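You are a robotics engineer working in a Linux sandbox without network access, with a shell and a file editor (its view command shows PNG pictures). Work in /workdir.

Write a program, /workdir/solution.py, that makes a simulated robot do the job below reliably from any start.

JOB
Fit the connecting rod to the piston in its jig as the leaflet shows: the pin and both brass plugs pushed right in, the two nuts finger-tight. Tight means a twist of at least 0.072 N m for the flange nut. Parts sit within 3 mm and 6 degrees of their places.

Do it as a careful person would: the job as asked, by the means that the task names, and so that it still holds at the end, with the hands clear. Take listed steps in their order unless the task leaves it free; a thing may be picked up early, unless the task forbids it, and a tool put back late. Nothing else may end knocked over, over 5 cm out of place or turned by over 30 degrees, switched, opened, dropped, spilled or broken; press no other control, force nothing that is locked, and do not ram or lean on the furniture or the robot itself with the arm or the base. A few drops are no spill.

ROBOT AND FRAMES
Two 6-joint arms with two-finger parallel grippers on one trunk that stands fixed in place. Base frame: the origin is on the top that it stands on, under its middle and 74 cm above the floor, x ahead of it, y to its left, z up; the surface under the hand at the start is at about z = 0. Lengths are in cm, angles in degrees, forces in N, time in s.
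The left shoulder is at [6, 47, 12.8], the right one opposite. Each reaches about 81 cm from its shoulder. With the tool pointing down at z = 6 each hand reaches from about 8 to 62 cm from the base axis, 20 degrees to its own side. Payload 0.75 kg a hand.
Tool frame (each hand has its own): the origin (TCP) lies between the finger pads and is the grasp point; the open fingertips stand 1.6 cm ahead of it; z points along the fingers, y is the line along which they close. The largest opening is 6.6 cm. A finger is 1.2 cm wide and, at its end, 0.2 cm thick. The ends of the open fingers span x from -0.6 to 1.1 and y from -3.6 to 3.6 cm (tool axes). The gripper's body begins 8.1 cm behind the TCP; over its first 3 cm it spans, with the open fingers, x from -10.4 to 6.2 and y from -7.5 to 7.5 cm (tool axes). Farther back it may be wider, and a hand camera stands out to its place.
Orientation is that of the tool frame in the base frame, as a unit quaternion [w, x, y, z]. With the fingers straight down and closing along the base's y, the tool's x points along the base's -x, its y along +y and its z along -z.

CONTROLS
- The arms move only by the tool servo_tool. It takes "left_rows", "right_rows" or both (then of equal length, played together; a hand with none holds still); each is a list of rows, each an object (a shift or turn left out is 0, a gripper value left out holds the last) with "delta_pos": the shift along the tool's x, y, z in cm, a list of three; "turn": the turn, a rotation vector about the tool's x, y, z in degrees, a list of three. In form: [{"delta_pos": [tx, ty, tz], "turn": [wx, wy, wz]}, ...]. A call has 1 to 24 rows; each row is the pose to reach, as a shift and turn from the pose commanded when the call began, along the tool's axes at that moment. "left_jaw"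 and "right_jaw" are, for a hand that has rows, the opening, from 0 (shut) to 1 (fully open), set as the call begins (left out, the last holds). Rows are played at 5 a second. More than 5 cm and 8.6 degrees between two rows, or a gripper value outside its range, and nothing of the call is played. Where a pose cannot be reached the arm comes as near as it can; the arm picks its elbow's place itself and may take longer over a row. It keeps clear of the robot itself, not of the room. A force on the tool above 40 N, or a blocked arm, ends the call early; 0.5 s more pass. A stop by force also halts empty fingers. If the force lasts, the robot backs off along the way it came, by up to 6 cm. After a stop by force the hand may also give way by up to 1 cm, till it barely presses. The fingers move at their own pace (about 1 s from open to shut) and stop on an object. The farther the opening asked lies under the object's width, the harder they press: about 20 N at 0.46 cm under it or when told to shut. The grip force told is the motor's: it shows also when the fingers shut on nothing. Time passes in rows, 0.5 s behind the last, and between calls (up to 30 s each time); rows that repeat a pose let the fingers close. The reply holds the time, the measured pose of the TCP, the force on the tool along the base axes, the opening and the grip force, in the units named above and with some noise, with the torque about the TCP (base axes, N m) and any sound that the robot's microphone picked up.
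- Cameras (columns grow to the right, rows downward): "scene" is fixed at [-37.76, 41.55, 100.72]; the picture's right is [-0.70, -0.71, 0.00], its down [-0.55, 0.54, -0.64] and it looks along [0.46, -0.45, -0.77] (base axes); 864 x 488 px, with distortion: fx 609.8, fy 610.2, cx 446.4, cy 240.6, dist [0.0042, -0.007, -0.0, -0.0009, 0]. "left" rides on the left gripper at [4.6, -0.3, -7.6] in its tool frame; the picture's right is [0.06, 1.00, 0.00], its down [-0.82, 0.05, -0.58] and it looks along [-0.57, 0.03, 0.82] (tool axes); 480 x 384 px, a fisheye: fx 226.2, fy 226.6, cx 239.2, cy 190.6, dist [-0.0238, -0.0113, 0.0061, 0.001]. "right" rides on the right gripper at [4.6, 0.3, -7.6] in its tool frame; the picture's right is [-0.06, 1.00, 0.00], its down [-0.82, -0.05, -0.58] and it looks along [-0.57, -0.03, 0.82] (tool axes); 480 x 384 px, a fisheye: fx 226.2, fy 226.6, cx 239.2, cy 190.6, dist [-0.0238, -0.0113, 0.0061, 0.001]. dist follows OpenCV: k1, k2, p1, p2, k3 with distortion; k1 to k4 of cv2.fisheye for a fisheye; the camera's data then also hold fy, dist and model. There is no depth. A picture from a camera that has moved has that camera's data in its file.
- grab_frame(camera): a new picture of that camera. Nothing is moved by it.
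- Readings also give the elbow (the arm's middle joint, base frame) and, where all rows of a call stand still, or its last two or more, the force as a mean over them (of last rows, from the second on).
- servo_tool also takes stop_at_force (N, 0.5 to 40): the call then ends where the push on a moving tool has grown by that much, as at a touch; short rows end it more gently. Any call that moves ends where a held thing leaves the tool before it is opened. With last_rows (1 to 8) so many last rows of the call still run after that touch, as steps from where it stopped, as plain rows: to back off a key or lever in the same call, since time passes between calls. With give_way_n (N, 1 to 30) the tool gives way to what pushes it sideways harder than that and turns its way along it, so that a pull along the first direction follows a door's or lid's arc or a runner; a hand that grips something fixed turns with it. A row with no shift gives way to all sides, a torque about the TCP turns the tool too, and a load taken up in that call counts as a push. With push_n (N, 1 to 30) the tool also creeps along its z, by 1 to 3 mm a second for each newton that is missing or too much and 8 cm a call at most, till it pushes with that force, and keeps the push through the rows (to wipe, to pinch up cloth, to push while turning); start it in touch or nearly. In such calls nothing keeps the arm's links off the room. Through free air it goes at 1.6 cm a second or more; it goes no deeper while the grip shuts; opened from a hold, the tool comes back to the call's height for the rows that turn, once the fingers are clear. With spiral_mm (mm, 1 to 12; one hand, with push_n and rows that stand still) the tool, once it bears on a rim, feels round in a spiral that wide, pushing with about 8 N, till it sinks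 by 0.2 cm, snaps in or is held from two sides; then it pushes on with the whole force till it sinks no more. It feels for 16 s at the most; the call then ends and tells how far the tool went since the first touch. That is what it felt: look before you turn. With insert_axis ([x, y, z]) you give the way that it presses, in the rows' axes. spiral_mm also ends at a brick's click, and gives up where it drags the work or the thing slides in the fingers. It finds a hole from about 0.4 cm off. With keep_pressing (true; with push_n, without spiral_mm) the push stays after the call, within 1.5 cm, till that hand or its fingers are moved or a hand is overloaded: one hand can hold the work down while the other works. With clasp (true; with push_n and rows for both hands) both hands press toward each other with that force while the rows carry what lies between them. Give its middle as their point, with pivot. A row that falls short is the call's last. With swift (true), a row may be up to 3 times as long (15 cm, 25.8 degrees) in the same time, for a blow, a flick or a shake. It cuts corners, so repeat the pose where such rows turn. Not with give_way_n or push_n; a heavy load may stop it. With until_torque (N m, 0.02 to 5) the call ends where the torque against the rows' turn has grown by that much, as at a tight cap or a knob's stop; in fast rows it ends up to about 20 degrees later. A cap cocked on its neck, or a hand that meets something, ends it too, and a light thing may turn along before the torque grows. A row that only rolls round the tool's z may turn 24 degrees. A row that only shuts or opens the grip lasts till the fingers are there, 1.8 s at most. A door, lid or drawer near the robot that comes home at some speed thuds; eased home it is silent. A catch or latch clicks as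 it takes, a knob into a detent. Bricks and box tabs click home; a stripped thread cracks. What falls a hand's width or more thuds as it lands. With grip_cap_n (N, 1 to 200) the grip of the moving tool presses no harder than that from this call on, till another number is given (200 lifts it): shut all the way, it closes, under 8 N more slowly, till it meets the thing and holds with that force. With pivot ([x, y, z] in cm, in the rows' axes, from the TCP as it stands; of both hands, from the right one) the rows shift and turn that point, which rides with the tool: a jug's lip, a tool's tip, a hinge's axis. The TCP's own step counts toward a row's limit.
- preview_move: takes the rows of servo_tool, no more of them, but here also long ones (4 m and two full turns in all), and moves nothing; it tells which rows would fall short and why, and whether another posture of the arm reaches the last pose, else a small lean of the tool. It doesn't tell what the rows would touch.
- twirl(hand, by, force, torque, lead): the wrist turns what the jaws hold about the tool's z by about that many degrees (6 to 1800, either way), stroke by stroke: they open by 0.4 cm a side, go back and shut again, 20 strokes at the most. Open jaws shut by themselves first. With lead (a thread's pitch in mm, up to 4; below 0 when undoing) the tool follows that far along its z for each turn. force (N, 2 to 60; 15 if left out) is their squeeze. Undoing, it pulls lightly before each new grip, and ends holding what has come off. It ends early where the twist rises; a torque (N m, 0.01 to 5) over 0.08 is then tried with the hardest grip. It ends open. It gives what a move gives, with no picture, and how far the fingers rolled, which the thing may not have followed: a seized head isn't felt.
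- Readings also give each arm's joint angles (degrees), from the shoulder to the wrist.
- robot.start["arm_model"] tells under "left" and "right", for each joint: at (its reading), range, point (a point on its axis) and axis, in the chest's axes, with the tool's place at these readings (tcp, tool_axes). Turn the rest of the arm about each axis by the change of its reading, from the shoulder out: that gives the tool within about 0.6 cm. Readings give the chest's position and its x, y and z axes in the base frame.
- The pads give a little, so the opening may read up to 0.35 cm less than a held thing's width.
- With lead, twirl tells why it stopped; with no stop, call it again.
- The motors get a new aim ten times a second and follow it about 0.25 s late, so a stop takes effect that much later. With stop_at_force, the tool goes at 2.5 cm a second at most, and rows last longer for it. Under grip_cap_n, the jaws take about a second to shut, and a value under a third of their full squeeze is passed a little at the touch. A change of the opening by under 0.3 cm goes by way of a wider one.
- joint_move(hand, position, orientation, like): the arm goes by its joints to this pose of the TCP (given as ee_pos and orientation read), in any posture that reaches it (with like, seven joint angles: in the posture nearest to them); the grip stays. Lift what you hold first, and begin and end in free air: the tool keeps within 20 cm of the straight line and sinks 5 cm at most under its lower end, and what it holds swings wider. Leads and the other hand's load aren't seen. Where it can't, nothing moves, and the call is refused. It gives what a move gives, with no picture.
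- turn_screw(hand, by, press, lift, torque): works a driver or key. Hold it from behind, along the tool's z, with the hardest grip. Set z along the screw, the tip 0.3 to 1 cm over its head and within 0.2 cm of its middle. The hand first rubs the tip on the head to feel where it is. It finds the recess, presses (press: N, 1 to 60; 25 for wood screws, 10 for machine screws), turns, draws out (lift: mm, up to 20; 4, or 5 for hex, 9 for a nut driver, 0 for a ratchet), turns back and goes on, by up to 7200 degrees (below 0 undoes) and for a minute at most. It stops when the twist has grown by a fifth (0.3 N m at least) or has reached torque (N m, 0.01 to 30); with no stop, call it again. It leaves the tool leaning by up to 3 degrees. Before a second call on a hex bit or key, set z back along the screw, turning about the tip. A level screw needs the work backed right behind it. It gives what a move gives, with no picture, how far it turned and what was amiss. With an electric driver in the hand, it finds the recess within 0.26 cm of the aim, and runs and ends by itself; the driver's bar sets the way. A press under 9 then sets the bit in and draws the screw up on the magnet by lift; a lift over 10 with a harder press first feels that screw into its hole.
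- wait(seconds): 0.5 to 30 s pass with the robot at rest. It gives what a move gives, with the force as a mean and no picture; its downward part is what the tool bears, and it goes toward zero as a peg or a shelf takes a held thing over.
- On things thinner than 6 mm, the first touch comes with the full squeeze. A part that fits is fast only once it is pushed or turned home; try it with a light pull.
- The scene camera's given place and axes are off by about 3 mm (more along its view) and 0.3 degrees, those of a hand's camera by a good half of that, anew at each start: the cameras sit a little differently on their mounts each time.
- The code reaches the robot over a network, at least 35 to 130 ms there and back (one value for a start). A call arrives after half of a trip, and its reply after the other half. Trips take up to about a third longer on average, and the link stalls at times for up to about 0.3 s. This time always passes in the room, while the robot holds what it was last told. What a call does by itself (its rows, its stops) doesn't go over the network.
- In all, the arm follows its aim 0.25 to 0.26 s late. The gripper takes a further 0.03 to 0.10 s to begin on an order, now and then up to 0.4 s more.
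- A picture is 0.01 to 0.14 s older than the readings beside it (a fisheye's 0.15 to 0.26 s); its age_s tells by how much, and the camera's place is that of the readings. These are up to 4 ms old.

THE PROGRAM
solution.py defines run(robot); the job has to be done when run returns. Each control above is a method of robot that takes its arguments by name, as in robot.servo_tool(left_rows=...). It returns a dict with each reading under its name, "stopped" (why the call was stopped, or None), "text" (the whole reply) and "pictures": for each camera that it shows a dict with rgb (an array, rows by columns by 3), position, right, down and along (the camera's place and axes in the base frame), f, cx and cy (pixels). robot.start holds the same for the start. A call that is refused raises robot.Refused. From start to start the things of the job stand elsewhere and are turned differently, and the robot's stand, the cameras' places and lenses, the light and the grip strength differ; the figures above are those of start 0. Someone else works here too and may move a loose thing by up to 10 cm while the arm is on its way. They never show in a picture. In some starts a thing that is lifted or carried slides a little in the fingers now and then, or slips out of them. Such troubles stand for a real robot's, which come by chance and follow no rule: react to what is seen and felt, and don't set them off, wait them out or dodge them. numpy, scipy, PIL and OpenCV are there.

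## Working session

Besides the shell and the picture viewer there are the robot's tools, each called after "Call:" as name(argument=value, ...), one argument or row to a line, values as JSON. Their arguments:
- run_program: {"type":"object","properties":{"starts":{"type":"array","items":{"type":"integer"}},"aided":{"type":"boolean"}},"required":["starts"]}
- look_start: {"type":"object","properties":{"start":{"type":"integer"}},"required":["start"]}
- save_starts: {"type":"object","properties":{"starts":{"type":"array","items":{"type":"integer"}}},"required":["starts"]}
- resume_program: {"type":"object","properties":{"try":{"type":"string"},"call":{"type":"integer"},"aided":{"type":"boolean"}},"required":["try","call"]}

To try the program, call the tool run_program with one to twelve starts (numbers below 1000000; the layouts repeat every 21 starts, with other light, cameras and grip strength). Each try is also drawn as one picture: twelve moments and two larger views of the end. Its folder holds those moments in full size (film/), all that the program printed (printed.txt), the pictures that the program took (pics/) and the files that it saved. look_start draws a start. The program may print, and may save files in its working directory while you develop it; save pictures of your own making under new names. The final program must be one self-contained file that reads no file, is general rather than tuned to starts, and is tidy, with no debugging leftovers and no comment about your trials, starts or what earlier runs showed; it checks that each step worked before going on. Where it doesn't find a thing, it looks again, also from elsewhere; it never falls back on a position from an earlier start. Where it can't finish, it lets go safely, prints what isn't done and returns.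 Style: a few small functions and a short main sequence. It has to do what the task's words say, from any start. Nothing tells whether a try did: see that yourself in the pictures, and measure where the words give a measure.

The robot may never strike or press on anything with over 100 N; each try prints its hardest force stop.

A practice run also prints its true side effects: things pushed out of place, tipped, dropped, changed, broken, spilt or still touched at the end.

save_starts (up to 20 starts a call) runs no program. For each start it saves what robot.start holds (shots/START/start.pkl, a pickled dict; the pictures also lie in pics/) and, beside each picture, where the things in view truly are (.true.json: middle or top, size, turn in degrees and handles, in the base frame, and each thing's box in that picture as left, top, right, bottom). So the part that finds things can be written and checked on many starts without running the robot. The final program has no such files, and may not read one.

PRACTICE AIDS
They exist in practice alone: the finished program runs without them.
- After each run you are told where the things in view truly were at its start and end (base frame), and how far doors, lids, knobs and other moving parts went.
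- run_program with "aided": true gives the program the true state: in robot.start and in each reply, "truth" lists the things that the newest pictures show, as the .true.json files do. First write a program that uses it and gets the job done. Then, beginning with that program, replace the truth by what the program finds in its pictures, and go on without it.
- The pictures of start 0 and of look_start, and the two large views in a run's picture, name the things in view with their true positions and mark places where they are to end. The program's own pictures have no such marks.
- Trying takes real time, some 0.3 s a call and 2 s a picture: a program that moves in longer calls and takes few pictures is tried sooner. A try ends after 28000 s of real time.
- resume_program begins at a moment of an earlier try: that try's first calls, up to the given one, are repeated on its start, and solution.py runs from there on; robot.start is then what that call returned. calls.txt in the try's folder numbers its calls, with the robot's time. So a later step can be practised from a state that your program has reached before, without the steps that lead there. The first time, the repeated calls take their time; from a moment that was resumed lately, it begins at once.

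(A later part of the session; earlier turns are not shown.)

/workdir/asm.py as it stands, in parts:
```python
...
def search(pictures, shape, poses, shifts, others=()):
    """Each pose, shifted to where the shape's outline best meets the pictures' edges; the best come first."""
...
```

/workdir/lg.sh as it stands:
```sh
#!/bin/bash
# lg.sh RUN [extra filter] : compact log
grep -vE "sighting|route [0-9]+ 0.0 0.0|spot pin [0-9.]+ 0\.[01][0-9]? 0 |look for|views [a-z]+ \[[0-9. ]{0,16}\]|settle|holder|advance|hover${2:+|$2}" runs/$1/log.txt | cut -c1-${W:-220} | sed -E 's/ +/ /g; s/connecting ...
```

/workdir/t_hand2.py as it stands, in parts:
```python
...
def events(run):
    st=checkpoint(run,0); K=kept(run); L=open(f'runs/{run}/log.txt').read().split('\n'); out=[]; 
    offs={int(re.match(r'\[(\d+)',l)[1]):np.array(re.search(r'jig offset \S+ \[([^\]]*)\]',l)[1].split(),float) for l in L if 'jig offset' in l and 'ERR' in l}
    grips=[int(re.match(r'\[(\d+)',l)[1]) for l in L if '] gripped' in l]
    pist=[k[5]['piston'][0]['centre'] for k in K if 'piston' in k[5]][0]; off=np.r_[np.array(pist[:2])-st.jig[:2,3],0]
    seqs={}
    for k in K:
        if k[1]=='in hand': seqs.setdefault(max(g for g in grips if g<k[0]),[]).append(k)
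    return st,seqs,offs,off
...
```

```bash
cd /workdir && grep -E "pushed pin" runs/03[47]_*/log.txt | sed -E 's/runs\///; s/\/log.txt//; s/ +/ /g' | cut -c1-110; grep -E "pushed plug" runs/037_*/log.txt | sed -E 's/runs\///; s/\/log.txt//; s/ +/ /g' | cut -c1-130
```

```text
034_start10:[184 348s] pushed pin 0 0.18 4.52 TRUE [([15.9, 7.5, 7.2], -87.0, 0)] [([15.9, 7.5, 7.2], -87.0, 0
034_start10:[201 373s] pushed pin 1 0.23 2.59 TRUE [([15.9, 5.7, 7.2], -87.0, 3)] [([15.9, 5.7, 7.2], -87.0, 3
034_start11:[130 243s] pushed pin 0 0.18 4.24 TRUE [([19.0, -7.3, 7.2], -90.0, 2)] [([19.0, -7.3, 7.2], -90.0,
034_start11:[145 263s] pushed pin 1 0.2 2.56 TRUE [([19.0, -5.7, 7.2], -90.0, 7)] [([19.0, -5.7, 7.2], -90.0, 
034_start12:[191 345s] pushed pin 0 0.28 4.42 TRUE [([16.0, 2.5, 7.2], 89.0, 49)] [([16.0, 2.5, 7.2], 89.0, 49
034_start12:[205 364s] pushed pin 1 0.28 2.57 TRUE [([16.0, 0.7, 7.2], 89.0, 44)] [([16.0, 0.7, 7.2], 89.0, 44
034_start13:[168 340s] pushed pin 0 0.25 4.16 TRUE [([16.0, 2.2, 7.2], -90.0, 104)] [([16.0, 2.2, 7.2], -90.0,
034_start13:[182 360s] pushed pin 1 0.21 2.56 TRUE [([16.0, 0.7, 7.2], -90.0, 103)] [([16.0, 0.7, 7.2], -90.0,
034_start14:[223 422s] pushed pin 0 0.23 4.31 TRUE [([16.0, 2.3, 7.2], -90.0, 43)] [([16.0, 2.3, 7.2], -90.0, 
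034_start14:[239 447s] pushed pin 1 0.26 2.54 TRUE [([16.0, 0.7, 7.2], -91.0, 41)] [([16.0, 0.7, 7.2], -91.0, 
034_start15:[143 251s] pushed pin 0 0.12 4.3 TRUE [([14.1, -2.4, 7.2], -89.0, 19)] [([14.1, -2.4, 7.2], -89.0,
034_start15:[157 271s] pushed pin 1 0.14 2.48 TRUE [([14.0, -0.6, 7.2], -89.0, 11)] [([14.0, -0.6, 7.2], -89.0
034_start16:[114 198s] pushed pin 0 0.21 4.34 TRUE [([14.0, -12.4, 7.2], 90.0, 39)] [([14.0, -12.4, 7.2], 90.0
034_start16:[129 218s] pushed pin 1 0.19 2.58 TRUE [([14.0, -10.7, 7.2], 90.0, 40)] [([14.0, -10.7, 7.2], 90.0
034_start17:[185 339s] pushed pin 0 0.16 4.37 TRUE [([15.9, -2.5, 7.2], -93.0, 3)] [([15.9, -2.5, 7.2], -93.0,
034_start17:[200 359s] pushed pin 1 0.26 2.57 TRUE [([16.0, -0.7, 7.2], -92.0, 4)] [([16.0, -0.7, 7.2], -92.0,
034_start18:[113 204s] pushed pin 0 0.18 4.27 TRUE [([13.9, -12.3, 7.2], -91.0, 19)] [([13.9, -12.3, 7.2], -91
034_start18:[127 223s] pushed pin 1 0.21 2.53 TRUE [([14.0, -10.7, 7.2], -91.0, 19)] [([14.0, -10.7, 7.2], -91
034_start19:[156 283s] pushed pin 0 0.2 4.32 TRUE [([16.0, 2.4, 7.2], -89.0, 19)] [([16.0, 2.4, 7.2], -89.0, 1
034_start19:[171 303s] pushed pin 1 0.26 2.58 TRUE [([16.0, 0.7, 7.2], -89.0, 2)] [([16.0, 0.7, 7.2], -89.0, 2
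037_start0:[159 304s] pushed pin 0 0.14 4.25 TRUE [([16.0, -1.3, 7.1], -90.0, 3)] [([16.0, -1.3, 7.1], -90.0, 
037_start0:[166 315s] pushed pin 1 0.11 4.5 TRUE [([16.0, -1.9, 7.2], -89.0, 4)] [([16.0, -1.9, 7.2], -89.0, 4
037_start1:[122 239s] pushed pin 0 0.25 4.32 TRUE [([14.1, -12.4, 7.2], -88.0, 40)] [([14.1, -12.4, 7.2], -88.
037_start1:[136 257s] pushed pin 1 0.23 2.63 TRUE [([14.0, -10.7, 7.2], -88.0, 44)] [([14.0, -10.7, 7.2], -88.
037_start13:[160 295s] pushed pin 0 0.24 4.52 TRUE [([16.0, 2.6, 7.2], 90.0, 72)] [([16.0, 2.6, 7.2], 90.0, 72
037_start13:[174 315s] pushed pin 1 0.21 2.55 TRUE [([16.0, 0.7, 7.2], 89.0, 72)] [([16.0, 0.7, 7.2], 89.0, 72
037_start19:[157 306s] pushed pin 0 0.21 4.22 TRUE [([15.9, 2.3, 7.2], 92.0, 6)] [([15.9, 2.3, 7.2], 92.0, 6)]
037_start19:[173 327s] pushed pin 1 0.25 2.57 TRUE [([16.0, 0.7, 7.2], 91.0, 10)] [([16.0, 0.7, 7.2], 91.0, 10
037_start3:[165 305s] pushed pin 0 0.14 4.4 TRUE [([16.0, -2.9, 7.2], -89.0, 17)] [([16.0, -2.9, 7.2], -89.0, 
037_start3:[180 325s] pushed pin 1 0.29 2.54 TRUE [([16.0, -0.7, 7.2], -89.0, 21)] [([16.0, -0.7, 7.2], -89.0,
037_start1:[181 352s] pushed plug 0 0.32 3.25 TRUE [([20.9, -20.2, 0.7], -173.0, 20), ([14.1, -12.3, 7.2], -88.0, 50)] [([14.0, -9
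037_start1:[191 367s] pushed plug 1 0.29 2.98 TRUE [([20.9, -20.2, 0.7], -173.0, 20), ([14.1, -11.9, 7.2], -88.0, 53)] [([14.0, -9
037_start1:[339 638s] pushed plug 0 0.07 3.02 TRUE [([12.1, 4.1, 0.7], -63.0, 60), ([14.1, -12.2, 7.2], -88.0, 53)] [([14.0, -10.4
037_start1:[350 652s] pushed plug 1 0.07 3.0 TRUE [([12.1, 4.1, 0.7], -63.0, 60), ([14.1, -12.2, 7.2], -88.0, 53)] [([14.0, -10.4,
037_start1:[446 865s] pushed plug 0 0.31 3.14 TRUE [([13.9, -7.9, 7.2], 91.0, 93), ([14.1, -12.4, 7.2], -88.0, 53)] [([14.0, -10.6
037_start1:[456 879s] pushed plug 1 0.31 3.01 TRUE [([13.9, -8.2, 7.2], 92.0, 97), ([14.1, -12.4, 7.2], -88.0, 53)] [([14.0, -10.6
037_start1:[459 888s] pushed plug 0 0.34 3.38 TRUE [([13.9, -8.2, 7.2], 92.0, 97), ([14.1, -12.4, 7.2], -88.0, 53)] [([14.0, -10.6
037_start1:[469 903s] pushed plug 1 0.29 3.02 TRUE [([13.9, -8.2, 7.2], 92.0, 97), ([14.1, -11.8, 7.2], -88.0, 53)] [([14.0, -10.0
037_start1:[974 1877s] pushed plug 0 0.3 3.11 TRUE [([14.0, -7.9, 7.2], 90.0, 85), ([14.0, -11.9, 7.2], -89.0, 53)] [([14.0, -9.7,
037_start1:[985 1894s] pushed plug 1 0.3 3.02 TRUE [([14.0, -8.3, 7.2], 90.0, 82), ([14.0, -11.9, 7.2], -89.0, 53)] [([14.0, -10.1
037_start1:[988 1903s] pushed plug 0 0.29 2.99 TRUE [([14.0, -8.3, 7.2], 90.0, 82), ([14.0, -11.9, 7.2], -89.0, 53)] [([14.0, -10.
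037_start1:[998 1920s] pushed plug 1 0.28 3.01 TRUE [([14.0, -8.2, 7.2], 90.0, 82), ([14.0, -11.8, 7.2], -90.0, 53)] [([14.0, -10.
037_start13:[211 389s] pushed plug 0 0.35 3.21 TRUE [([15.9, 2.2, 7.2], 91.0, 10), ([3.4, 34.5, 0.7], 129.0, 20)] [([16.0, -0.5, 7
037_start13:[222 407s] pushed plug 1 0.32 2.95 TRUE [([15.9, 1.8, 7.2], 91.0, 9), ([3.4, 34.5, 0.7], 129.0, 20)] [([16.0, -0.5, 7.
037_start13:[363 755s] pushed plug 0 0.36 3.19 TRUE [([15.9, 1.8, 7.2], 91.0, 8), ([16.0, -2.1, 7.2], -88.0, 2)] [([16.0, -0.3, 7.
037_start13:[373 770s] pushed plug 1 0.31 3.0 TRUE [([15.9, 1.8, 7.2], 91.0, 8), ([16.0, -1.8, 7.2], -89.0, 4)] [([16.0, 0.0, 7.2]
037_start13:[377 784s] pushed plug 0 0.32 3.01 TRUE [([15.9, 1.8, 7.2], 91.0, 8), ([16.0, -1.8, 7.2], -89.0, 4)] [([16.0, 0.0, 7.2
037_start13:[388 800s] pushed plug 1 0.35 2.97 TRUE [([15.9, 1.7, 7.2], 91.0, 8), ([16.0, -1.8, 7.2], -89.0, 5)] [([16.0, 0.0, 7.2
037_start13:[1029 2098s] pushed plug 0 0.3 3.03 TRUE [([16.0, 1.9, 7.2], 91.0, 8), ([16.0, -1.9, 7.2], -90.0, 9)] [([16.0, 0.0, 7.
037_start13:[1039 2114s] pushed plug 1 0.32 3.02 TRUE [([16.0, 1.9, 7.2], 91.0, 8), ([16.0, -1.8, 7.2], -90.0, 8)] [([16.0, 0.0, 7
037_start13:[1042 2125s] pushed plug 0 0.27 3.03 TRUE [([16.0, 1.9, 7.2], 91.0, 8), ([16.0, -1.8, 7.2], -90.0, 8)] [([16.0, 0.0, 7
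037_start13:[1053 2141s] pushed plug 1 0.25 2.79 TRUE [([16.0, 1.8, 7.2], 90.0, 8), ([16.0, -1.8, 7.2], -90.0, 8)] [([16.0, 0.0, 7
037_start19:[229 442s] pushed plug 0 0.35 3.17 TRUE [([15.9, 2.1, 7.2], 93.0, 12), ([4.2, 35.4, 0.7], 74.0, 20)] [([16.0, -0.3, 7.
037_start19:[239 456s] pushed plug 1 0.37 2.95 TRUE [([15.9, 1.8, 7.2], 93.0, 13), ([4.2, 35.4, 0.7], 74.0, 20)] [([16.0, -0.3, 7.
037_start19:[391 797s] pushed plug 0 0.34 3.09 TRUE [([15.9, 1.9, 7.2], 93.0, 13), ([16.1, -2.0, 7.2], -87.0, 56)] [([16.0, -0.2, 
037_start19:[402 812s] pushed plug 1 0.33 2.96 TRUE [([15.9, 1.9, 7.2], 93.0, 13), ([16.1, -1.7, 7.2], -88.0, 54)] [([16.0, 0.1, 7
037_start19:[405 822s] pushed plug 0 0.34 2.95 TRUE [([15.9, 1.9, 7.2], 93.0, 13), ([16.1, -1.7, 7.2], -88.0, 54)] [([16.0, 0.1, 7
037_start19:[417 841s] pushed plug 1 0.35 2.9 TRUE [([15.9, 1.8, 7.2], 92.0, 13), ([16.1, -1.8, 7.2], -88.0, 54)] [([16.0, 0.0, 7.
037_start19:[794 1561s] pushed plug 0 0.35 3.03 TRUE [([16.0, 1.8, 7.2], 89.0, 13), ([16.0, -2.0, 7.2], -90.0, 53)] [([16.0, 0.0, 
037_start19:[805 1577s] pushed plug 1 0.34 2.97 TRUE [([16.0, 1.8, 7.2], 89.0, 13), ([16.0, -1.8, 7.2], -90.0, 53)] [([16.0, 0.0, 
037_start19:[808 1586s] pushed plug 0 0.34 2.83 TRUE [([16.0, 1.8, 7.2], 89.0, 13), ([16.0, -1.8, 7.2], -90.0, 53)] [([16.0, 0.0, 
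037_start19:[819 1602s] pushed plug 1 0.36 2.77 TRUE [([16.0, 1.7, 7.2], 90.0, 15), ([16.0, -1.9, 7.2], -90.0, 53)] [([16.0, -0.1,
037_start3:[284 507s] pushed plug 0 0.36 3.17 TRUE [([1.5, 17.6, 0.7], 107.0, 20), ([16.0, -2.1, 7.2], -89.0, 12)] [([16.0, 0.7, 7
037_start3:[296 525s] pushed plug 1 0.36 3.01 TRUE [([1.5, 17.6, 0.7], 107.0, 20), ([16.0, -1.7, 7.2], -89.0, 12)] [([16.0, 0.7, 7
037_start3:[338 614s] pushed plug 0 0.35 3.23 TRUE [([16.0, 2.2, 7.2], 89.0, 10), ([16.0, -1.8, 7.2], -90.0, 12)] [([16.0, 0.4, 7.
037_start3:[348 628s] pushed plug 1 0.33 3.01 TRUE [([16.0, 1.8, 7.2], 90.0, 9), ([16.0, -1.8, 7.2], -90.0, 12)] [([16.0, 0.0, 7.2
037_start3:[351 638s] pushed plug 0 0.34 3.01 TRUE [([16.0, 1.8, 7.2], 90.0, 9), ([16.0, -1.8, 7.2], -90.0, 12)] [([16.0, 0.0, 7.2
037_start3:[363 656s] pushed plug 1 0.35 3.03 TRUE [([16.0, 1.8, 7.2], 90.0, 9), ([16.0, -1.7, 7.2], -90.0, 12)] [([16.0, 0.0, 7.2
037_start3:[747 1377s] pushed plug 0 0.29 3.05 TRUE [([16.0, 1.9, 7.2], 90.0, 8), ([16.0, -1.8, 7.2], -90.0, 8)] [([16.0, 0.0, 7.2
037_start3:[758 1392s] pushed plug 1 0.23 2.75 TRUE [([16.0, 1.7, 7.2], 90.0, 8), ([16.0, -1.9, 7.2], -90.0, 8)] [([16.0, -0.1, 7.
037_start3:[761 1400s] pushed plug 0 0.3 3.03 TRUE [([16.0, 1.7, 7.2], 90.0, 8), ([16.0, -1.9, 7.2], -90.0, 8)] [([16.0, -0.1, 7.2
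037_start3:[772 1416s] pushed plug 1 0.32 3.01 TRUE [([16.0, 1.8, 7.2], 90.0, 8), ([16.0, -1.8, 7.2], -90.0, 8)] [([16.0, 0.0, 7.2
```

```bash
cd /workdir && ./lg.sh 037_start13 "route|views|piston|jig offset" | sed -n '20,200p' | cut -c1-200
```

```text
[121 225s] inserted pin 0.06 (0, 0) [ 0.41 0.13 -0.33] [0.05 0.14 0.16] TRUE [([34.6, 9.0, 0.9], 59.0, 1)]
[130 248s] spot pin 0.43 0.39 0 [34.86 9.77 0.95 -0.04 0.05 59.96]
[130 248s] choose pin 3.82 ('left', 0, False)
[132 252s] last look pin 0.16 [0.34 0.49 0.01] [-0.27 0.16 0.2 ] TRUE [([34.1, 9.3, 0.8], 59.0, 33)]
[141 265s] gripped pin 1.5 [ 0.12 -0.05 -0.07 0.53 -0.07 -0.09]
[143 267s] in hand pin 1.5 [ 0.38 -0.1 -0.04 0.98 0.54 -0.47 0.53 -0.04] False TRUE [([33.6, 9.7, 4.7], 59.0, 32)]
[146 275s] in hand pin 1.5 [ 0.48 0.06 -0.02 0.69 0.48 0.08 -0.06 0.77] True TRUE [([16.3, 6.8, 6.6], 90.0, 74)]
[156 291s] inserted pin -0.0 (0, 0) [-3.48 -0.01 0.06] [-2.35 -0. -0.09] TRUE [([16.0, 2.6, 7.2], 90.0, 74)]
[160 295s] pushed pin 0 0.24 4.52 TRUE [([16.0, 2.6, 7.2], 90.0, 72)] [([16.0, 2.6, 7.2], 90.0, 72)] [([16.0, 0.0, 7.1], -90.0, 0)]
[174 315s] pushed pin 1 0.21 2.55 TRUE [([16.0, 0.7, 7.2], 89.0, 72)] [([16.0, 0.7, 7.2], 89.0, 72)] [([16.0, 0.0, 7.1], -90.0, 0)]
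[174 315s] CHECKPOINT 2 cpu 46.33
[174 315s] === STEP plug
[180 330s] spot plug 0.63 0.35 0.18 [ 8.39 13.69 0.74 14.3 16.26 -81.63]
[180 330s] choose plug 0.44 ('left', 0, False)
[182 341s] last look plug 0.34 [ 0.04 0. -0. ] [-0.57 -0.07 -0.08] TRUE [([7.7, 13.3, 0.7], 97.0, 20), ([3.4, 34.5, 0.7], 129.0, 20)]
[193 360s] gripped plug 1.45 [ 0.03 -0.07 -0.07 0.1 0.07 0.21]
[195 362s] in hand plug 1.45 [ 0.48 -0.05 0.07 -1.55 0.49 -0.14 0.24 1.07] True TRUE [([7.8, 14.0, 5.2], 97.0, 21), ([3.4, 34.5, 0.7], 129.0, 20)]
[198 366s] in hand plug 1.45 [ 0.54 0.03 -0.01 -0.36 0.54 0.02 0.01 -1.09] True TRUE [([16.2, 5.7, 6.5], 88.0, 11), ([3.4, 34.5, 0.7], 129.0, 20)]
[207 381s] inserted plug 0.23 (0, 0) [-1.03 -0.01 -0.34] [-0.43 -0.01 -0.12] TRUE [([16.0, 2.3, 7.2], 89.0, 11), ([3.4, 34.5, 0.7], 129.0, 20)]
[211 389s] pushed plug 0 0.35 3.21 TRUE [([15.9, 2.2, 7.2], 91.0, 10), ([3.4, 34.5, 0.7], 129.0, 20)] [([16.0, -0.5, 7.2], 91.0, 66)] [([16.0, 0.0, 7.1], -89.0, 0)]
[222 407s] pushed plug 1 0.32 2.95 TRUE [([15.9, 1.8, 7.2], 91.0, 9), ([3.4, 34.5, 0.7], 129.0, 20)] [([16.0, -0.5, 7.2], 91.0, 66)] [([16.0, 0.0, 7.1], -89.0, 0)]
[222 407s] CHECKPOINT 3 cpu 57.23
[222 407s] === STEP plug
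[231 441s] spot plug 0.51 0.28 0.44 [ -0.32 -26.91 0.8 -115.85 -21.52 -115.86]
[231 441s] spot plug 0.17 0.27 0.44 [ -0.15 -26.92 1.05 114.44 -34.42 88.82]
[231 441s] spot plug 0.12 0.29 0.44 [ -0.32 -26.91 0.77 -62.88 -73.21 -62.85]
[231 441s] spot plug 1 0.28 0.44 [ -0.22 -26.78 0.99 38.25 -61.57 51.66]
[238 472s] spot plug 0.5 0.27 0.41 [ 15.69 -25.38 0.9 111.07 -24.55 85.15]
[238 472s] spot plug 0.17 0.28 0.41 [ 15.6 -25.43 0.84 -46.57 -80.84 -46.6 ]
[238 472s] spot plug 0.12 0.29 0.41 [ 15.56 -25.43 0.84 -126.99 -0.45 -126.93]
[238 472s] spot plug 1 0.29 0.41 [ 15.62 -25.43 0.8 -76.94 -63.87 -76.96]
[246 500s] spot plug 0.69 0.35 0.21 [ 3.92 34.78 0.76 8.62 18.57 -49.32]
[246 500s] choose plug 74.74 ('left', 30, array([ 0.5 , -15. , 0.8 , -116.4 , -116.4 , 20.53]))
[248 507s] last look plug 0.3 [ 0.07 -0.01 -0.02] [0.1 0.08 0.14] TRUE [([15.9, 1.8, 7.2], 91.0, 9), ([3.4, 34.5, 0.7], 129.0, 20)]
[253 516s] gripped plug 1.74 [-0.05 -0. 0.85 0.26 -0.25 -0.25]
[255 519s] TROUBLE plug the plug was not gripped well
[257 531s] !! servo_tool ["left hand out of reach, approached as far as the arm can: row 14 (row 14: the arm would meet the robot's body; short by 2.2 cm and 0.0 degrees)"]
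[262 540s] spot plug 0.66 0.35 0.23 [ 3.92 34.79 0.69 8.55 18.69 -48.64]
[262 540s] choose plug 75.97 ('left', 30, array([ 0.5 , -15. , 0.8 , -116.4 , -116.4 , 20.53]))
[264 547s] last look plug 0.32 [ 0.01 0.04 -0.02] [0.14 0.09 0.61] TRUE [([15.9, 1.8, 7.2], 91.0, 9), ([3.4, 34.5, 0.7], 129.0, 20)]
[270 557s] gripped plug 1.74 [ 0.07 -0.17 0.48 0.25 0.45 -0.02]
[272 560s] TROUBLE plug the plug was not gripped well
[273 566s] !! servo_tool ['left hand out of reach, approached as far as the arm can: row 17 (row 17: joint 6 at its end (1 is at the shoulder); short by 2.2 cm and 1.0 degrees)']
[279 583s] spot plug 0.6 0.36 0.21 [ 3.96 34.82 0.67 8.66 18.59 -49.37]
[279 583s] choose plug 95.44 ('left', 14, array([ -3. , -15. , 0.8 , 173.87, 46.59, 0. ]))
[281 590s] last look plug 0.33 [-0.1 0.16 -0.02] [-0.07 -0.04 -0.74] TRUE [([15.9, 1.8, 7.2], 91.0, 9), ([3.4, 34.5, 0.7], 129.0, 20)]
[289 605s] gripped plug 2.31 [-0.12 -0.11 0.43 0.06 0. -0.34]
[291 608s] TROUBLE plug the plug was not gripped well
[299 631s] spot plug 0.67 0.36 0.21 [ 3.95 34.8 0.71 8.6 18.56 -49.19]
[299 631s] choose plug 94.99 ('left', 30, array([ 0.5 , -15. , 0.8 , -116.4 , -116.4 , 20.53]))
[301 639s] last look plug 0.34 [-0.02 0.05 -0.02] [ 0.02 0.03 -0.76] TRUE [([15.9, 1.8, 7.2], 91.0, 9), ([3.4, 34.5, 0.7], 129.0, 20)]
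[312 658s] gripped plug 0.77 [ 0.05 -0.16 -0.02 0.23 0.05 -0.14]
[314 660s] in hand plug 0.77 [ 0.42 -0.02 0.01 -0.1 0.52 -0.52 0.91 -9.21] False TRUE [([15.9, 1.8, 7.2], 91.0, 9), ([2.8, 32.1, 5.8], 128.0, 19)]
[318 669s] in hand plug 0.77 [ 0.46 0.03 0.03 0.95 0.47 0.01 -0.02 3.18] True TRUE [([15.9, 1.8, 7.2], 91.0, 9), ([0.1, -14.5, 2.9], -95.0, 19)]
[324 680s] inserted plug 0.05 (0, 0) [ 0.59 -0.07 -0.97] [-0.01 -0.07 -0.13] TRUE [([15.9, 1.8, 7.2], 91.0, 9), ([-0.2, -14.5, 1.7], -95.0, 17)]
[335 711s] spot plug 0.65 0.33 0.22 [ 0.32 -13.23 0.79 -16.54 14.87 94.97]
[335 711s] choose plug 0.0 ('right', 0, False)
[337 718s] last look plug 0.33 [-0.03 0.04 -0.01] [ 0.75 0.05 -0.29] TRUE [([15.9, 1.8, 7.2], 91.0, 9), ([-0.4, -13.4, 0.7], -84.0, 17)]
[346 732s] gripped plug 1.4 [ 0.02 0.13 0.01 -0.05 0.12 -0.45]
[348 734s] in hand plug 1.4 [ 0.49 -0.05 0.05 -1.18 0.5 -0.02 0.01 -1.72] True TRUE [([15.9, 1.8, 7.2], 91.0, 9), ([-0.2, -14.0, 5.1], -82.0, 19)]
[351 737s] in hand plug 1.4 [ 0.49 0.01 0. -0.35 0.48 -0.04 0.09 -1. ] True TRUE [([15.9, 1.8, 7.2], 91.0, 9), ([16.4, -5.6, 6.5], -88.0, 3)]
[359 750s] inserted plug 0.23 (0, 0) [-1.09 -0.03 -0.25] [-0.43 -0.03 -0.06] TRUE [([15.9, 1.8, 7.2], 91.0, 8), ([16.1, -2.1, 7.2], -87.0, 3)]
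[363 755s] pushed plug 0 0.36 3.19 TRUE [([15.9, 1.8, 7.2], 91.0, 8), ([16.0, -2.1, 7.2], -88.0, 2)] [([16.0, -0.3, 7.2], 91.0, 65)] [([16.0, 0.0, 7.1], -89.0, 0)]
[373 770s] pushed plug 1 0.31 3.0 TRUE [([15.9, 1.8, 7.2], 91.0, 8), ([16.0, -1.8, 7.2], -89.0, 4)] [([16.0, 0.0, 7.2], 91.0, 64)] [([16.0, 0.0, 7.1], -89.0, 0)]
[373 770s] CHECKPOINT 4 cpu 126.74
[377 784s] pushed plug 0 0.32 3.01 TRUE [([15.9, 1.8, 7.2], 91.0, 8), ([16.0, -1.8, 7.2], -89.0, 4)] [([16.0, 0.0, 7.2], 91.0, 64)] [([16.0, 0.0, 7.1], -89.0, 0)]
[388 800s] pushed plug 1 0.35 2.97 TRUE [([15.9, 1.7, 7.2], 91.0, 8), ([16.0, -1.8, 7.2], -89.0, 5)] [([16.0, 0.0, 7.2], 91.0, 64)] [([16.0, 0.0, 7.1], -89.0, 0)]
[392 812s] examine rod 0.34 [ 0.04 0. 0.07 -0.23 -0.62 -0.14] TRUE [([16.0, 0.0, 13.3], -90.0, 0)]
[392 812s] === STEP rod shell
[400 840s] spot rod shell 0.59 0.39 0 [ 3.48 -31.85 1.63 -0.03 -0.06 67.07]
[400 840s] choose rod shell 18.15 ('right', 34, array([ 21.5 , -11.5 , 1.55, 0. , 0. , -60. ]))
[403 852s] last look rod shell 0.45 [-0.08 -0.06 -0.02] [ 0.35 -0.07 0.69] TRUE [([2.7, -32.1, 0.8], 68.0, 0)]
[411 864s] gripped rod shell 2.92 [ 0.08 -0.02 0.02 0.14 0.03 -0.32]
[413 866s] in hand rod shell 2.92 [ 0.62 -0. 0.05 0.75 0.61 -0.03 0.12 0.15] True TRUE [([2.9, -32.5, 5.8], 68.0, 1)]
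[417 880s] TROUBLE rod shell the rod shell has slipped out
[425 903s] spot rod shell 0.61 0.42 0 [ 20.22 -12.15 1.58 0.08 -0.1 -106.73]
[425 903s] choose rod shell 0.0 ('right', 3, False)
[428 916s] last look rod shell 0.47 [-0.09 0.05 -0.01] [0.25 0.23 0.82] TRUE [([19.5, -12.4, 0.8], -106.0, 0)]
[437 929s] gripped rod shell 1.82 [-0.16 -0.14 -0.08 0.45 -0.28 0.4 ]
[439 931s] in hand rod shell 1.82 [ 0.6 -0.09 0.09 -2.3 0.62 -0.17 0.21 -3.7 ] True TRUE [([19.2, -13.0, 5.2], -105.0, 2)]
[442 936s] in hand rod shell 1.82 [ 0.46 -0.02 0.03 -0.07 0.39 -0.7 0.82 0.51] True TRUE [([16.2, 0.2, 18.0], -90.0, 2)]
[450 950s] inserted rod shell 0.81 (0, 0) [-0.01 -0.74 0.08] [-0.05 -0.11 1.31] TRUE [([16.2, 0.0, 17.8], -89.0, 3)]
[453 954s] in hand rod shell 1.82 [ 0.54 -0.01 0.01 0.02 0.5 -0.27 0.29 2. ] True TRUE [([16.5, 0.1, 19.1], -90.0, 2)]
[462 968s] inserted rod shell 0.8 (0.1, 0) [ 0. -0.71 0.08] [-0.04 -0.08 1.3 ] TRUE [([16.0, 0.0, 17.8], -90.0, 3)]
[465 971s] in hand rod shell 1.82 [ 0.55 -0.01 0.01 -0.39 0.51 -0.08 0. 4.1 ] True TRUE [([16.3, -0.2, 18.9], -90.0, 2)]
[476 990s] inserted rod shell 0.81 (-0.1, 0) [-0.01 -0.66 0.1 ] [-0.06 -0.01 1.31] TRUE [([16.2, 0.0, 17.8], -90.0, 4)]
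[479 993s] in hand rod shell 1.82 [ 0.58 -0.01 0.01 -0.15 0.52 -0.23 0.25 1.35] True TRUE [([16.3, 0.0, 19.0], -90.0, 2)]
[490 1014s] inserted rod shell 0.77 (0, 0.1) [ 0.04 -0.67 0.07] [ 0.01 -0.02 1.27] TRUE [([16.1, 0.0, 17.7], -90.0, 3)]
[493 1017s] in hand rod shell 1.82 [ 0.6 -0. 0. 0.1 0.53 -0.08 0. 4.33] True TRUE [([16.3, 0.0, 19.1], -90.0, 3)]
[505 1040s] inserted rod shell 0.75 (0, -0.1) [-0.05 -0.71 0.06] [-0.08 -0.06 1.25] TRUE [([16.1, 0.1, 17.8], -90.0, 3)]
[508 1043s] in hand rod shell 1.82 [ 0.62 -0. 0.01 -0.19 0.55 -0.07 -0.01 4.45] True TRUE [([16.3, 0.1, 19.1], -90.0, 2)]
[517 1058s] inserted rod shell 0.73 (0, 0) [ 0.02 -0.64 0.05] [-0.01 0.03 1.23] TRUE [([16.1, 0.1, 17.7], -90.0, 6)]
[520 1061s] in hand rod shell 1.82 [0.66 0.02 0.01 2.89 0.66 0.01 0.03 2.95] True TRUE [([16.3, 0.1, 19.1], -90.0, 5)]
[541 1088s] inserted rod shell 0.1 (0.2, 0) [-0.15 -0.57 -0.56] [-0.17 0.07 0.6 ] TRUE [([15.8, -0.1, 17.1], -90.0, 2)]
[547 1100s] examine rod shell 0.39 [-0.2 0.08 0.08 1.56 -1.5 0.01] TRUE [([16.0, -0.1, 16.4], -90.0, 3)]
[547 1100s] CHECKPOINT 5 cpu 157.02
[551 1108s] examine rod 0.3 [-0.08 0.08 0.1 -0.24 -0.37 -0.1 ] TRUE [([16.0, 0.0, 13.3], -90.0, 0)]
[551 1108s] === STEP mandrel
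[558 1126s] spot mandrel 0.64 0.41 0 [ 16.64 -29.77 1.78 0.07 -0.48 20.98]
[558 1126s] choose mandrel 0.07 ('right', 0, False)
[561 1137s] last look mandrel 0.45 [-0.06 -0.02 -0.01] [-0.22 0.54 0.72] TRUE [([15.9, -30.0, 1.7], 21.0, 0)]
[571 1155s] gripped mandrel 2.7 [ 0.01 -0.08 -0.01 -0.01 -0.02 0.5 ]
[573 1156s] in hand mandrel 2.7 [ 0.45 -0.05 0.05 0.77 0.45 0.06 0.04 9.67] True TRUE [([15.2, -30.4, 6.6], 22.0, 2)]
[576 1162s] in hand mandrel 2.7 [ 0.32 -0.01 0.04 0. 0.47 0.02 0.41 -11.17] False TRUE [([16.3, 0.0, 18.6], 90.0, 19)]
[586 1178s] inserted mandrel 0.04 (0, 0) [-0.03 0.49 -0.16] [-0.04 -0.04 0.09] TRUE [([16.0, -0.1, 17.2], 89.0, 30)]
[592 1189s] examine mandrel 0.43 [-0.04 0.11 0.11 -1.84 -0.54 0.46] TRUE [([16.0, -0.1, 17.2], 90.0, 34)]
[592 1189s] CHECKPOINT 6 cpu 166.56
[596 1197s] examine rod 0.26 [-0.08 0.07 0.11 -0.32 -0.21 -0.14] TRUE [([16.0, 0.0, 13.3], -90.0, 0)]
[596 1197s] === STEP rod cap
[603 1216s] spot rod cap 0.4 0.36 0 [ 12.76 -16.33 -0.01 -0.22 -0.18 137.63]
[603 1216s] choose rod cap 0.01 ('right', 0, False)
[605 1223s] last look rod cap 0.41 [ 0.03 0.02 -0.07] [-0.38 0.42 -0.12] TRUE [([12.1, -16.6, 1.1], -42.0, 0)]
[615 1239s] gripped rod cap 1.87 [ 0.04 0.07 -0.07 -0.08 -0.08 -0.07]
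[617 1241s] in hand rod cap 1.87 [ 0.59 -0.01 0. 0.3 0.59 -0.01 -0. 0.31] True TRUE [([12.0, -17.4, 5.6], -43.0, 2)]
[620 1249s] in hand rod cap 1.87 [ 0.56 0.05 -0.05 -0.67 0.57 0.08 -0.1 -0.04] True TRUE [([16.3, 0.1, 21.9], 89.0, 2)]
[648 1285s] inserted rod cap 0.08 (0, 0) [-0.01 0.56 1.76] [ 0.03 -0.01 0.88] TRUE [([16.0, 0.0, 19.1], 89.0, 2)]
[654 1296s] examine rod cap 0.34 [-0.06 0.11 0.06 -0.13 -0.35 -0.35] TRUE [([16.0, -0.1, 18.3], 90.0, 0)]
[654 1296s] CHECKPOINT 7 cpu 178.01
[658 1304s] examine rod 0.24 [-0.05 0.05 0.05 -0.52 0.08 0.09] TRUE [([16.0, 0.0, 13.3], -90.0, 0)]
[658 1304s] === STEP nut
[665 1323s] spot nut 0.42 0.4 0.23 [ 15.57 -25.39 0.07 0.02 -0.09 122.87]
[665 1323s] choose nut 0.38 ('right', 0, False)
[667 1330s] last look nut 0.39 [-0.01 -0.01 -0.01] [ 0.27 -0.24 -2.16] TRUE [([-1.0, -27.1, 0.5], 152.0, 0), ([14.9, -25.6, 0.5], -89.0, 0)]
[676 1345s] gripped nut 1.22 [ 0.04 0.04 0.01 -0.2 0.25 -0.22]
[678 1347s] in hand nut 1.22 [ 0.48 -0.01 0.02 0.01 0.48 -0.1 0.14 -2.32] True TRUE [([-1.0, -27.1, 0.5], 152.0, 0), ([14.6, -26.3, 5.4], -90.0, 1)]
[681 1355s] in hand nut 1.22 [ 0.44 -0.07 0.03 -0. 0.48 -0.23 0.3 -2.38] True TRUE [([-1.0, -27.1, 0.5], 152.0, 0), ([13.8, 0.3, 21.0], 60.0, 2)]
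[690 1371s] inserted nut -0.06 (0, 0) [0.29 0.02 1.05] [0.04 0.04 0.69] TRUE [([-1.0, -27.1, 0.5], 152.0, 0), ([13.5, 0.0, 20.7], 60.0, 0)]
[691 1374s] stroke -128.77 253.26 False 0.66 [ 0.1 -0.1 1.02] 1.22
[700 1389s] stroke -114.79 239.49 False 0.58 [-0.1 0.1 0.65] 1.36
[709 1404s] stroke -114.95 239.26 False 0.5 [ 0.03 -0.02 1.07] 1.18
[714 1416s] stroke -115.11 239.23 False 0.41 [0.01 0.07 0.88] 1.21
[723 1432s] stroke -114.92 239.46 False 0.33 [ 0.09 -0.16 0.94] 1.2
[730 1445s] stroke -114.6 238.93 False 0.25 [-0.04 0.01 0.73] 1.18
[734 1455s] stroke -115.08 239.29 False 0.16 [ 0.04 -0.06 0.6 ] 1.22
[738 1466s] stroke -114.84 239.02 False 0.08 [-0.02 -0.02 0.56] 1.18
[742 1476s] !! servo_tool ['stopped in row 12 (right hand): the torque grew by the amount asked; the commanded pose is now the measured one']
[742 1476s] stroke -115.03 237.95 True -0.0 [ 0.03 -0.06 0.59] 1.18
[753 1495s] !! servo_tool ['stopped in row 5 (right hand): the torque grew by the amount asked; the commanded pose is now the measured one']
[753 1495s] tightened True 6.18 1.24 1.25 [-0.07, -0.06, 0.05] [-0.15, 0.0, 0.03]
[759 1506s] examine nut 0.35 [-0.09 0.13 0.02 2.83 -1.26 0.24] TRUE [([-1.0, -27.1, 0.5], 152.0, 0), ([13.4, 0.0, 19.9], 43.0, 0)]
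[759 1506s] CHECKPOINT 8 cpu 187.84
[763 1514s] examine rod 0.2 [-0.02 0.16 0.11 -0.27 0.05 -0.33] TRUE [([16.0, 0.0, 13.3], -90.0, 0)]
[763 1514s] === STEP nut
[770 1531s] spot nut 0.45 0.4 0.26 [ -0.31 -26.89 0.1 -0.06 -0.13 122.91]
[770 1531s] choose nut 0.04 ('right', 0, False)
[773 1542s] last look nut 0.35 [-0.02 -0. -0.01] [-0.01 0.03 -0.36] TRUE [([-1.0, -27.1, 0.5], 152.0, 0), ([13.4, 0.0, 19.9], 43.0, 0)]
[781 1555s] gripped nut 1.21 [-0.1 0.01 0.03 -0.14 0.08 -0.31]
[783 1557s] in hand nut 1.21 [ 0.47 -0.07 0.04 1.05 0.47 -0.1 0.09 0.8 ] True TRUE [([-0.9, -27.9, 5.5], 152.0, 1), ([13.4, 0.0, 19.9], 43.0, 0)]
[784 1561s] !! servo_tool ['heard: thud', 'stopped in row 13 (right hand): the held thing left the tool; the commanded pose is now the measured one']
[784 1561s] TROUBLE nut the right arm was stopped: stopped in row 13 (right hand): the held thing left the tool; the commanded pose is now the measured one
[794 1593s] spot nut 0.69 0.21 0.17 [17.94 -7.76 0.88 6.6 97.42 39.4 ]
[794 1593s] spot nut 1 0.06 0.05 [ 20.23 -1.42 0.91 -82.97 85.32 105.09]
[799 1608s] spot nut 1 0.07 0.06 [ 34.76 -41.79 1.59 -152.7 52.23 -8.99]
[806 1624s] spot nut 1 0.05 0.04 [ 39.48 0.47 0.09 -112.52 -40.41 -19.63]
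[814 1646s] spot nut 0.62 0.33 0.22 [17.95 -7.87 0.65 1.01 98.35 44.22]
[814 1646s] choose nut 55.16 ('right', 38, array([ 8. , -15. , 0.76, -72.95, -72.95, 66.84]))
[818 1663s] last look nut 0.26 [-0.12 0.18 -0.01] [ 0.21 -0.41 -3.36] TRUE [([17.5, -7.9, 0.7], 116.0, 94), ([13.4, 0.0, 19.9], 43.0, 0)]
[824 1675s] gripped nut 2.51 [ 0.19 0.05 0.65 -0.15 -0.08 -0.02]
[826 1678s] TROUBLE nut the nut was not gripped well
[833 1694s] spot nut 0.55 0.34 0.24 [17.68 -7.83 0.81 8.37 97.09 37.81]
[833 1694s] choose nut 53.98 ('right', 39, array([ 3.57, -18.75, 0.76, -85.33, 49.27, -45.14]))
[835 1702s] last look nut 0.3 [-0.04 -0.04 -0.02] [-0.06 0.21 -0.92] TRUE [([17.5, -7.9, 0.7], 116.0, 94), ([13.4, 0.0, 19.9], 43.0, 0)]
[847 1722s] gripped nut 1.55 [ 0.02 -0.04 -0.01 0.13 0.14 0. ]
[849 1723s] in hand nut 1.55 [ 0.6 -0.12 0.06 -0.22 0.69 -0.15 0.26 11.9 ] False TRUE [([17.7, -8.2, 5.3], 116.0, 95), ([13.4, 0.0, 19.9], 43.0, 0)]
[849 1723s] TROUBLE nut the nut is not held so that it can be fitted
[853 1735s] in hand nut 1.55 [ 0.58 0.03 0.02 0.15 0.56 -0.06 0.17 -15.6 ] True TRUE [([20.7, -11.6, 4.3], -29.0, 168), ([13.4, 0.0, 19.9], 43.0, 0)]
[854 1738s] TROUBLE nut the right arm rests on something
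[857 1740s] in hand nut 1.55 [ 0.56 -0.01 0.01 0.1 0.56 -0.06 0.12 -15.65] True TRUE [([20.8, -11.8, 4.1], -29.0, 167), ([13.4, 0.0, 19.9], 43.0, 0)]
[864 1751s] inserted nut 0.04 (0, 0) [-0.02 -0.2 0.07] [-0.01 0.09 -0.14] TRUE [([20.9, -11.8, 0.9], -30.0, 166), ([13.4, 0.0, 19.9], 43.0, 0)]
[872 1771s] spot nut 0.51 0.46 0.36 [ 21.41 -11.7 1.09 92.02 154.69 -0.01]
[872 1771s] choose nut 32.16 ('right', 39, array([ 3.57, -18.75, 0.76, -85.33, 49.27, -45.14]))
[875 1787s] last look nut 0.48 [-0.03 0.07 -0.01] [0.03 0.02 0.02] TRUE [([20.8, -11.9, 0.5], -32.0, 180), ([13.4, 0.0, 19.9], 43.0, 0)]
[884 1802s] gripped nut 1.53 [-0.09 0.02 0.01 0.15 0.1 0.11]
[886 1804s] in hand nut 1.53 [ 0.55 -0.04 0.04 -0.07 0.58 -0.14 0.2 -1.78] True TRUE [([20.6, -12.7, 5.0], -33.0, 179), ([13.4, 0.0, 19.9], 43.0, 0)]
[890 1817s] in hand nut 1.53 [ 0.65 -0.02 0.06 -0.2 0.69 -0.06 0.14 -1.86] True TRUE [([3.4, -18.5, 3.9], 121.0, 94), ([13.4, 0.0, 19.9], 43.0, 0)]
[897 1828s] inserted nut 0.03 (0, 0) [ 0.01 -0.32 0.45] [ 0.01 -0.13 0.02] TRUE [([3.2, -18.8, 0.8], 122.0, 95), ([13.4, 0.0, 19.9], 43.0, 0)]
[906 1854s] spot nut 0.49 0.35 0.21 [ 3.45 -18.82 0.83 1.17 98.28 44.19]
[906 1854s] choose nut 16.88 ('right', 12, array([ 7.5 , -15. , 0.25, 4.31, 16.08, 89.44]))
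[909 1868s] last look nut 0.4 [-0.03 0.01 -0.04] [ 0.02 -0.09 0.69] TRUE [([3.2, -18.8, 0.7], 122.0, 94), ([13.4, 0.0, 19.9], 43.0, 0)]
[917 1881s] gripped nut 1.38 [ 0. 0.2 0. 0.09 0.24 -0.02]
[919 1883s] in hand nut 1.38 [ 0.59 -0.08 0.09 2.56 0.62 -0.23 0.4 2.89] True TRUE [([2.8, -19.2, 5.5], 124.0, 96), ([13.4, 0.0, 19.9], 43.0, 0)]
```

```bash
cd /workdir && grep -E "examine (rod shell|rod cap|mandrel)" runs/03[47]_*/log.txt | sed -E 's/runs\///; s/\/log.txt//; s/ +/ /g' | sort -k4,5 -s | cut -c1-130; for r in runs/03[47]_*; do grep -B3 -E "pushed p[a-z]+ [1-9]" $r/log.txt | head -0; python - $r <<'E'
import sys,re
L=open(sys.argv[1]+'/log.txt').read().split('\n'); last=None; out=[]
for l in L:
    if '] advance' in l: last=l
    m=re.search(r'pushed (p\w+) [1-9]',l)
    if m:
        v=[float(x) for x in re.search(r'advance \S+ \[([^\]]*)\]',last)[1].split()]; f=eval(last[last.rindex('['):]); out.append(f"{m[1]} {abs(v[1]):.2f}/{abs(f[1]):.0f}")
print(sys.argv[1][5:],*out)
E
done
```

```text
037_start1:[640 1237s] examine mandrel 0.34 [ -0.01 0.05 0.03 -12.53 -0.31 0.67] TRUE [([14.0, -10.0, 17.2], 90.0, 95)]
034_start17:[454 848s] examine mandrel 0.35 [ -0.07 0.07 0.08 -11.31 -0.35 0.02] TRUE [([16.0, -0.1, 17.2], 90.0, 34)]
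034_start11:[469 886s] examine mandrel 0.36 [ 0.01 0.07 0.04 9.8 -0.66 -0.04] TRUE [([19.0, -5.0, 17.2], -90.0, 18)]
034_start15:[391 731s] examine mandrel 0.36 [ 0.07 -0.13 0.04 13.78 0.03 -0.23] TRUE [([14.0, 0.1, 17.2], -90.0, 124)]
037_start19:[528 1054s] examine mandrel 0.38 [ 0.1 -0. 0.04 -3.15 -0.21 -0.32] TRUE [([16.0, 0.0, 17.2], -90.0, 162)]
034_start14:[495 952s] examine mandrel 0.39 [-0.01 0.1 0.05 13.62 -0.53 0.4 ] TRUE [([16.0, 0.0, 17.2], -90.0, 20)]
034_start16:[437 822s] examine mandrel 0.39 [ 0.08 0.05 0.12 9.52 -0.63 -0.17] TRUE [([14.0, -10.0, 17.2], -90.0, 112)]
034_start10:[571 1114s] examine mandrel 0.4 [ 0.06 0.06 0.09 11.86 -0.04 0.11] TRUE [([16.0, 5.0, 17.2], -90.0, 34)]
034_start18:[395 740s] examine mandrel 0.4 [ -0.01 0.04 0.07 -13.72 -0.15 -0.18] TRUE [([14.0, -10.0, 17.2], 90.0, 28)]
034_start12:[657 1332s] examine mandrel 0.41 [ 0.08 -0.04 0.03 -1.23 -0.32 0.11] TRUE [([16.0, 0.1, 17.2], 90.0, 0)]
037_start3:[448 817s] examine mandrel 0.41 [ 0. 0.09 0.09 -2.84 -0.68 0.2 ] TRUE [([16.0, 0.0, 17.2], -90.0, 16)]
037_start13:[592 1189s] examine mandrel 0.43 [-0.04 0.11 0.11 -1.84 -0.54 0.46] TRUE [([16.0, -0.1, 17.2], 90.0, 34)]
034_start10:[643 1249s] examine rod cap 0.4 [-0.04 0.03 0.02 -0.12 2.48 -0.4 ] TRUE [([16.0, 5.0, 18.3], 91.0, 0)]
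034_start11:[546 1034s] examine rod cap 0.36 [-0.03 0.1 -0.02 0.33 0.68 -0.35] TRUE [([19.0, -5.0, 18.3], 90.0, 0)]
034_start12:[721 1444s] examine rod cap 0.31 [-0.07 0.09 0.08 -0.86 0.04 -0.14] TRUE [([16.0, 0.0, 18.3], 90.0, 0)]
034_start14:[557 1069s] examine rod cap 0.33 [ 0.01 0.13 -0.05 0.01 -1. 0.6 ] TRUE [([16.0, 0.0, 18.3], 90.0, 0)]
034_start15:[438 832s] examine rod cap 0.38 [-0.02 -0.12 -0.08 0.13 -0.09 0.24] TRUE [([14.0, 0.0, 18.3], -90.0, 0)]
034_start16:[481 912s] examine rod cap 0.34 [ 0.01 -0. 0.06 0.34 1.49 -0.05] TRUE [([14.0, -10.0, 18.3], -90.0, 0)]
034_start17:[497 930s] examine rod cap 0.28 [-0.01 0.02 -0.01 -0.68 0.99 0.19] TRUE [([16.0, 0.0, 18.3], 89.0, 0)]
034_start18:[568 1147s] examine rod cap 0.37 [ 0.06 -0.03 0.32 -2.95 -0.18 0.23] TRUE [([14.0, -10.0, 18.6], 90.0, 3)]
037_start1:[690 1333s] examine rod cap 0.35 [-0. 0.05 -0.05 0.26 0.56 -0.38] TRUE [([14.0, -10.0, 18.3], -90.0, 0)]
037_start13:[654 1296s] examine rod cap 0.34 [-0.06 0.11 0.06 -0.13 -0.35 -0.35] TRUE [([16.0, -0.1, 18.3], 90.0, 0)]
037_start19:[575 1150s] examine rod cap 0.33 [-0.06 0.11 -0.02 0.18 1.16 0.45] TRUE [([16.0, 0.0, 18.3], 90.0, 0)]
037_start3:[515 948s] examine rod cap 0.31 [ 0.07 -0.1 0.07 0.49 -1.08 -0.67] TRUE [([16.0, 0.0, 18.3], -91.0, 0)]
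034_start10:[491 949s] examine rod shell 0.45 [-0.05 -0.05 0.06 -0.54 0.25 0.33] TRUE [([16.0, 5.1, 16.4], 90.0, 0)]
034_start11:[423 795s] examine rod shell 0.36 [ 0.06 0.09 0.15 -0.69 0.52 -1.36] TRUE [([19.1, -4.9, 16.5], 90.0, 9)]
034_start12:[607 1223s] examine rod shell 0.42 [ 0.08 -0.07 0.04 -0.18 0.19 0.71] TRUE [([16.0, 0.1, 16.4], -90.0, 1)]
034_start14:[450 859s] examine rod shell 0.38 [ 0.06 0.11 0.04 -1.32 -0.45 0.71] TRUE [([16.0, 0.1, 16.4], -90.0, 0)]
034_start15:[344 632s] examine rod shell 0.38 [ 0.13 -0.1 0.02 0.53 -0.51 -1.02] TRUE [([14.0, 0.1, 16.4], -90.0, 0)]
034_start16:[325 593s] examine rod shell 0.4 [ 0.04 0.04 0.09 -4.39 -1.21 -0.73] TRUE [([14.1, -10.0, 16.4], -90.0, 5)]
034_start17:[410 763s] examine rod shell 0.36 [-0.02 0.1 0.12 -7.68 -0.57 0.52] TRUE [([16.1, 0.0, 16.4], 90.0, 9)]
034_start18:[320 601s] examine rod shell 0.42 [ 0.02 0.04 0.06 -2.42 -0.34 -0.33] TRUE [([14.0, -10.0, 16.4], -90.0, 3)]
037_start1:[547 1058s] examine rod shell 0.38 [ 0.11 0.09 0.04 -5.63 0.19 -1.23] TRUE [([14.1, -9.9, 16.4], -90.0, 9)]
037_start13:[547 1100s] examine rod shell 0.39 [-0.2 0.08 0.08 1.56 -1.5 0.01] TRUE [([16.0, -0.1, 16.4], -90.0, 3)]
037_start19:[473 948s] examine rod shell 0.39 [-0.11 0.05 0.08 0.65 -0.55 0.86] TRUE [([16.0, 0.0, 16.4], 90.0, 2)]
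037_start3:[406 738s] examine rod shell 0.41 [-0.09 0.05 0.18 -9.49 -1.4 0.04] TRUE [([16.1, -0.1, 16.4], -90.0, 5)]
034_start10 pin 0.05/14 plug 0.04/4 plug 0.02/3 plug 0.06/2
034_start11 pin 0.06/11 plug 0.01/3 plug 0.06/4 plug 0.02/3
034_start12 pin 0.02/5 plug 0.05/2 plug 0.00/2 plug 0.03/4
034_start13 pin 0.05/8 plug 0.01/3 plug 0.05/2
034_start14 pin 0.03/6 plug 0.03/2 plug 0.00/3 plug 0.04/3
034_start15 pin 0.00/6 plug 0.04/3 plug 0.05/2 plug 0.07/3
034_start16 pin 0.07/12 plug 0.08/2 plug 0.05/3 plug 0.05/4
034_start17 pin 0.09/12 plug 0.02/4 plug 0.11/4 plug 0.04/4
034_start18 pin 0.02/6 plug 0.04/2 plug 0.05/5 plug 0.04/3
034_start19 pin 0.06/10 plug 0.07/4
037_start0 pin 3.10/19
037_start1 pin 0.18/11 plug 0.04/2 plug 0.02/3 plug 0.04/4 plug 0.02/2 plug 0.02/4 plug 0.01/1
037_start13 pin 0.06/6 plug 0.02/2 plug 0.03/3 plug 0.04/3 plug 0.04/4 plug 0.01/2
037_start19 pin 0.07/13 plug 0.06/3 plug 0.08/4 plug 0.06/3 plug 0.04/2 plug 0.07/4
037_start2
037_start3 pin 0.10/10 plug 0.05/3 plug 0.03/3 plug 0.02/3 plug 0.01/2 plug 0.02/4
```

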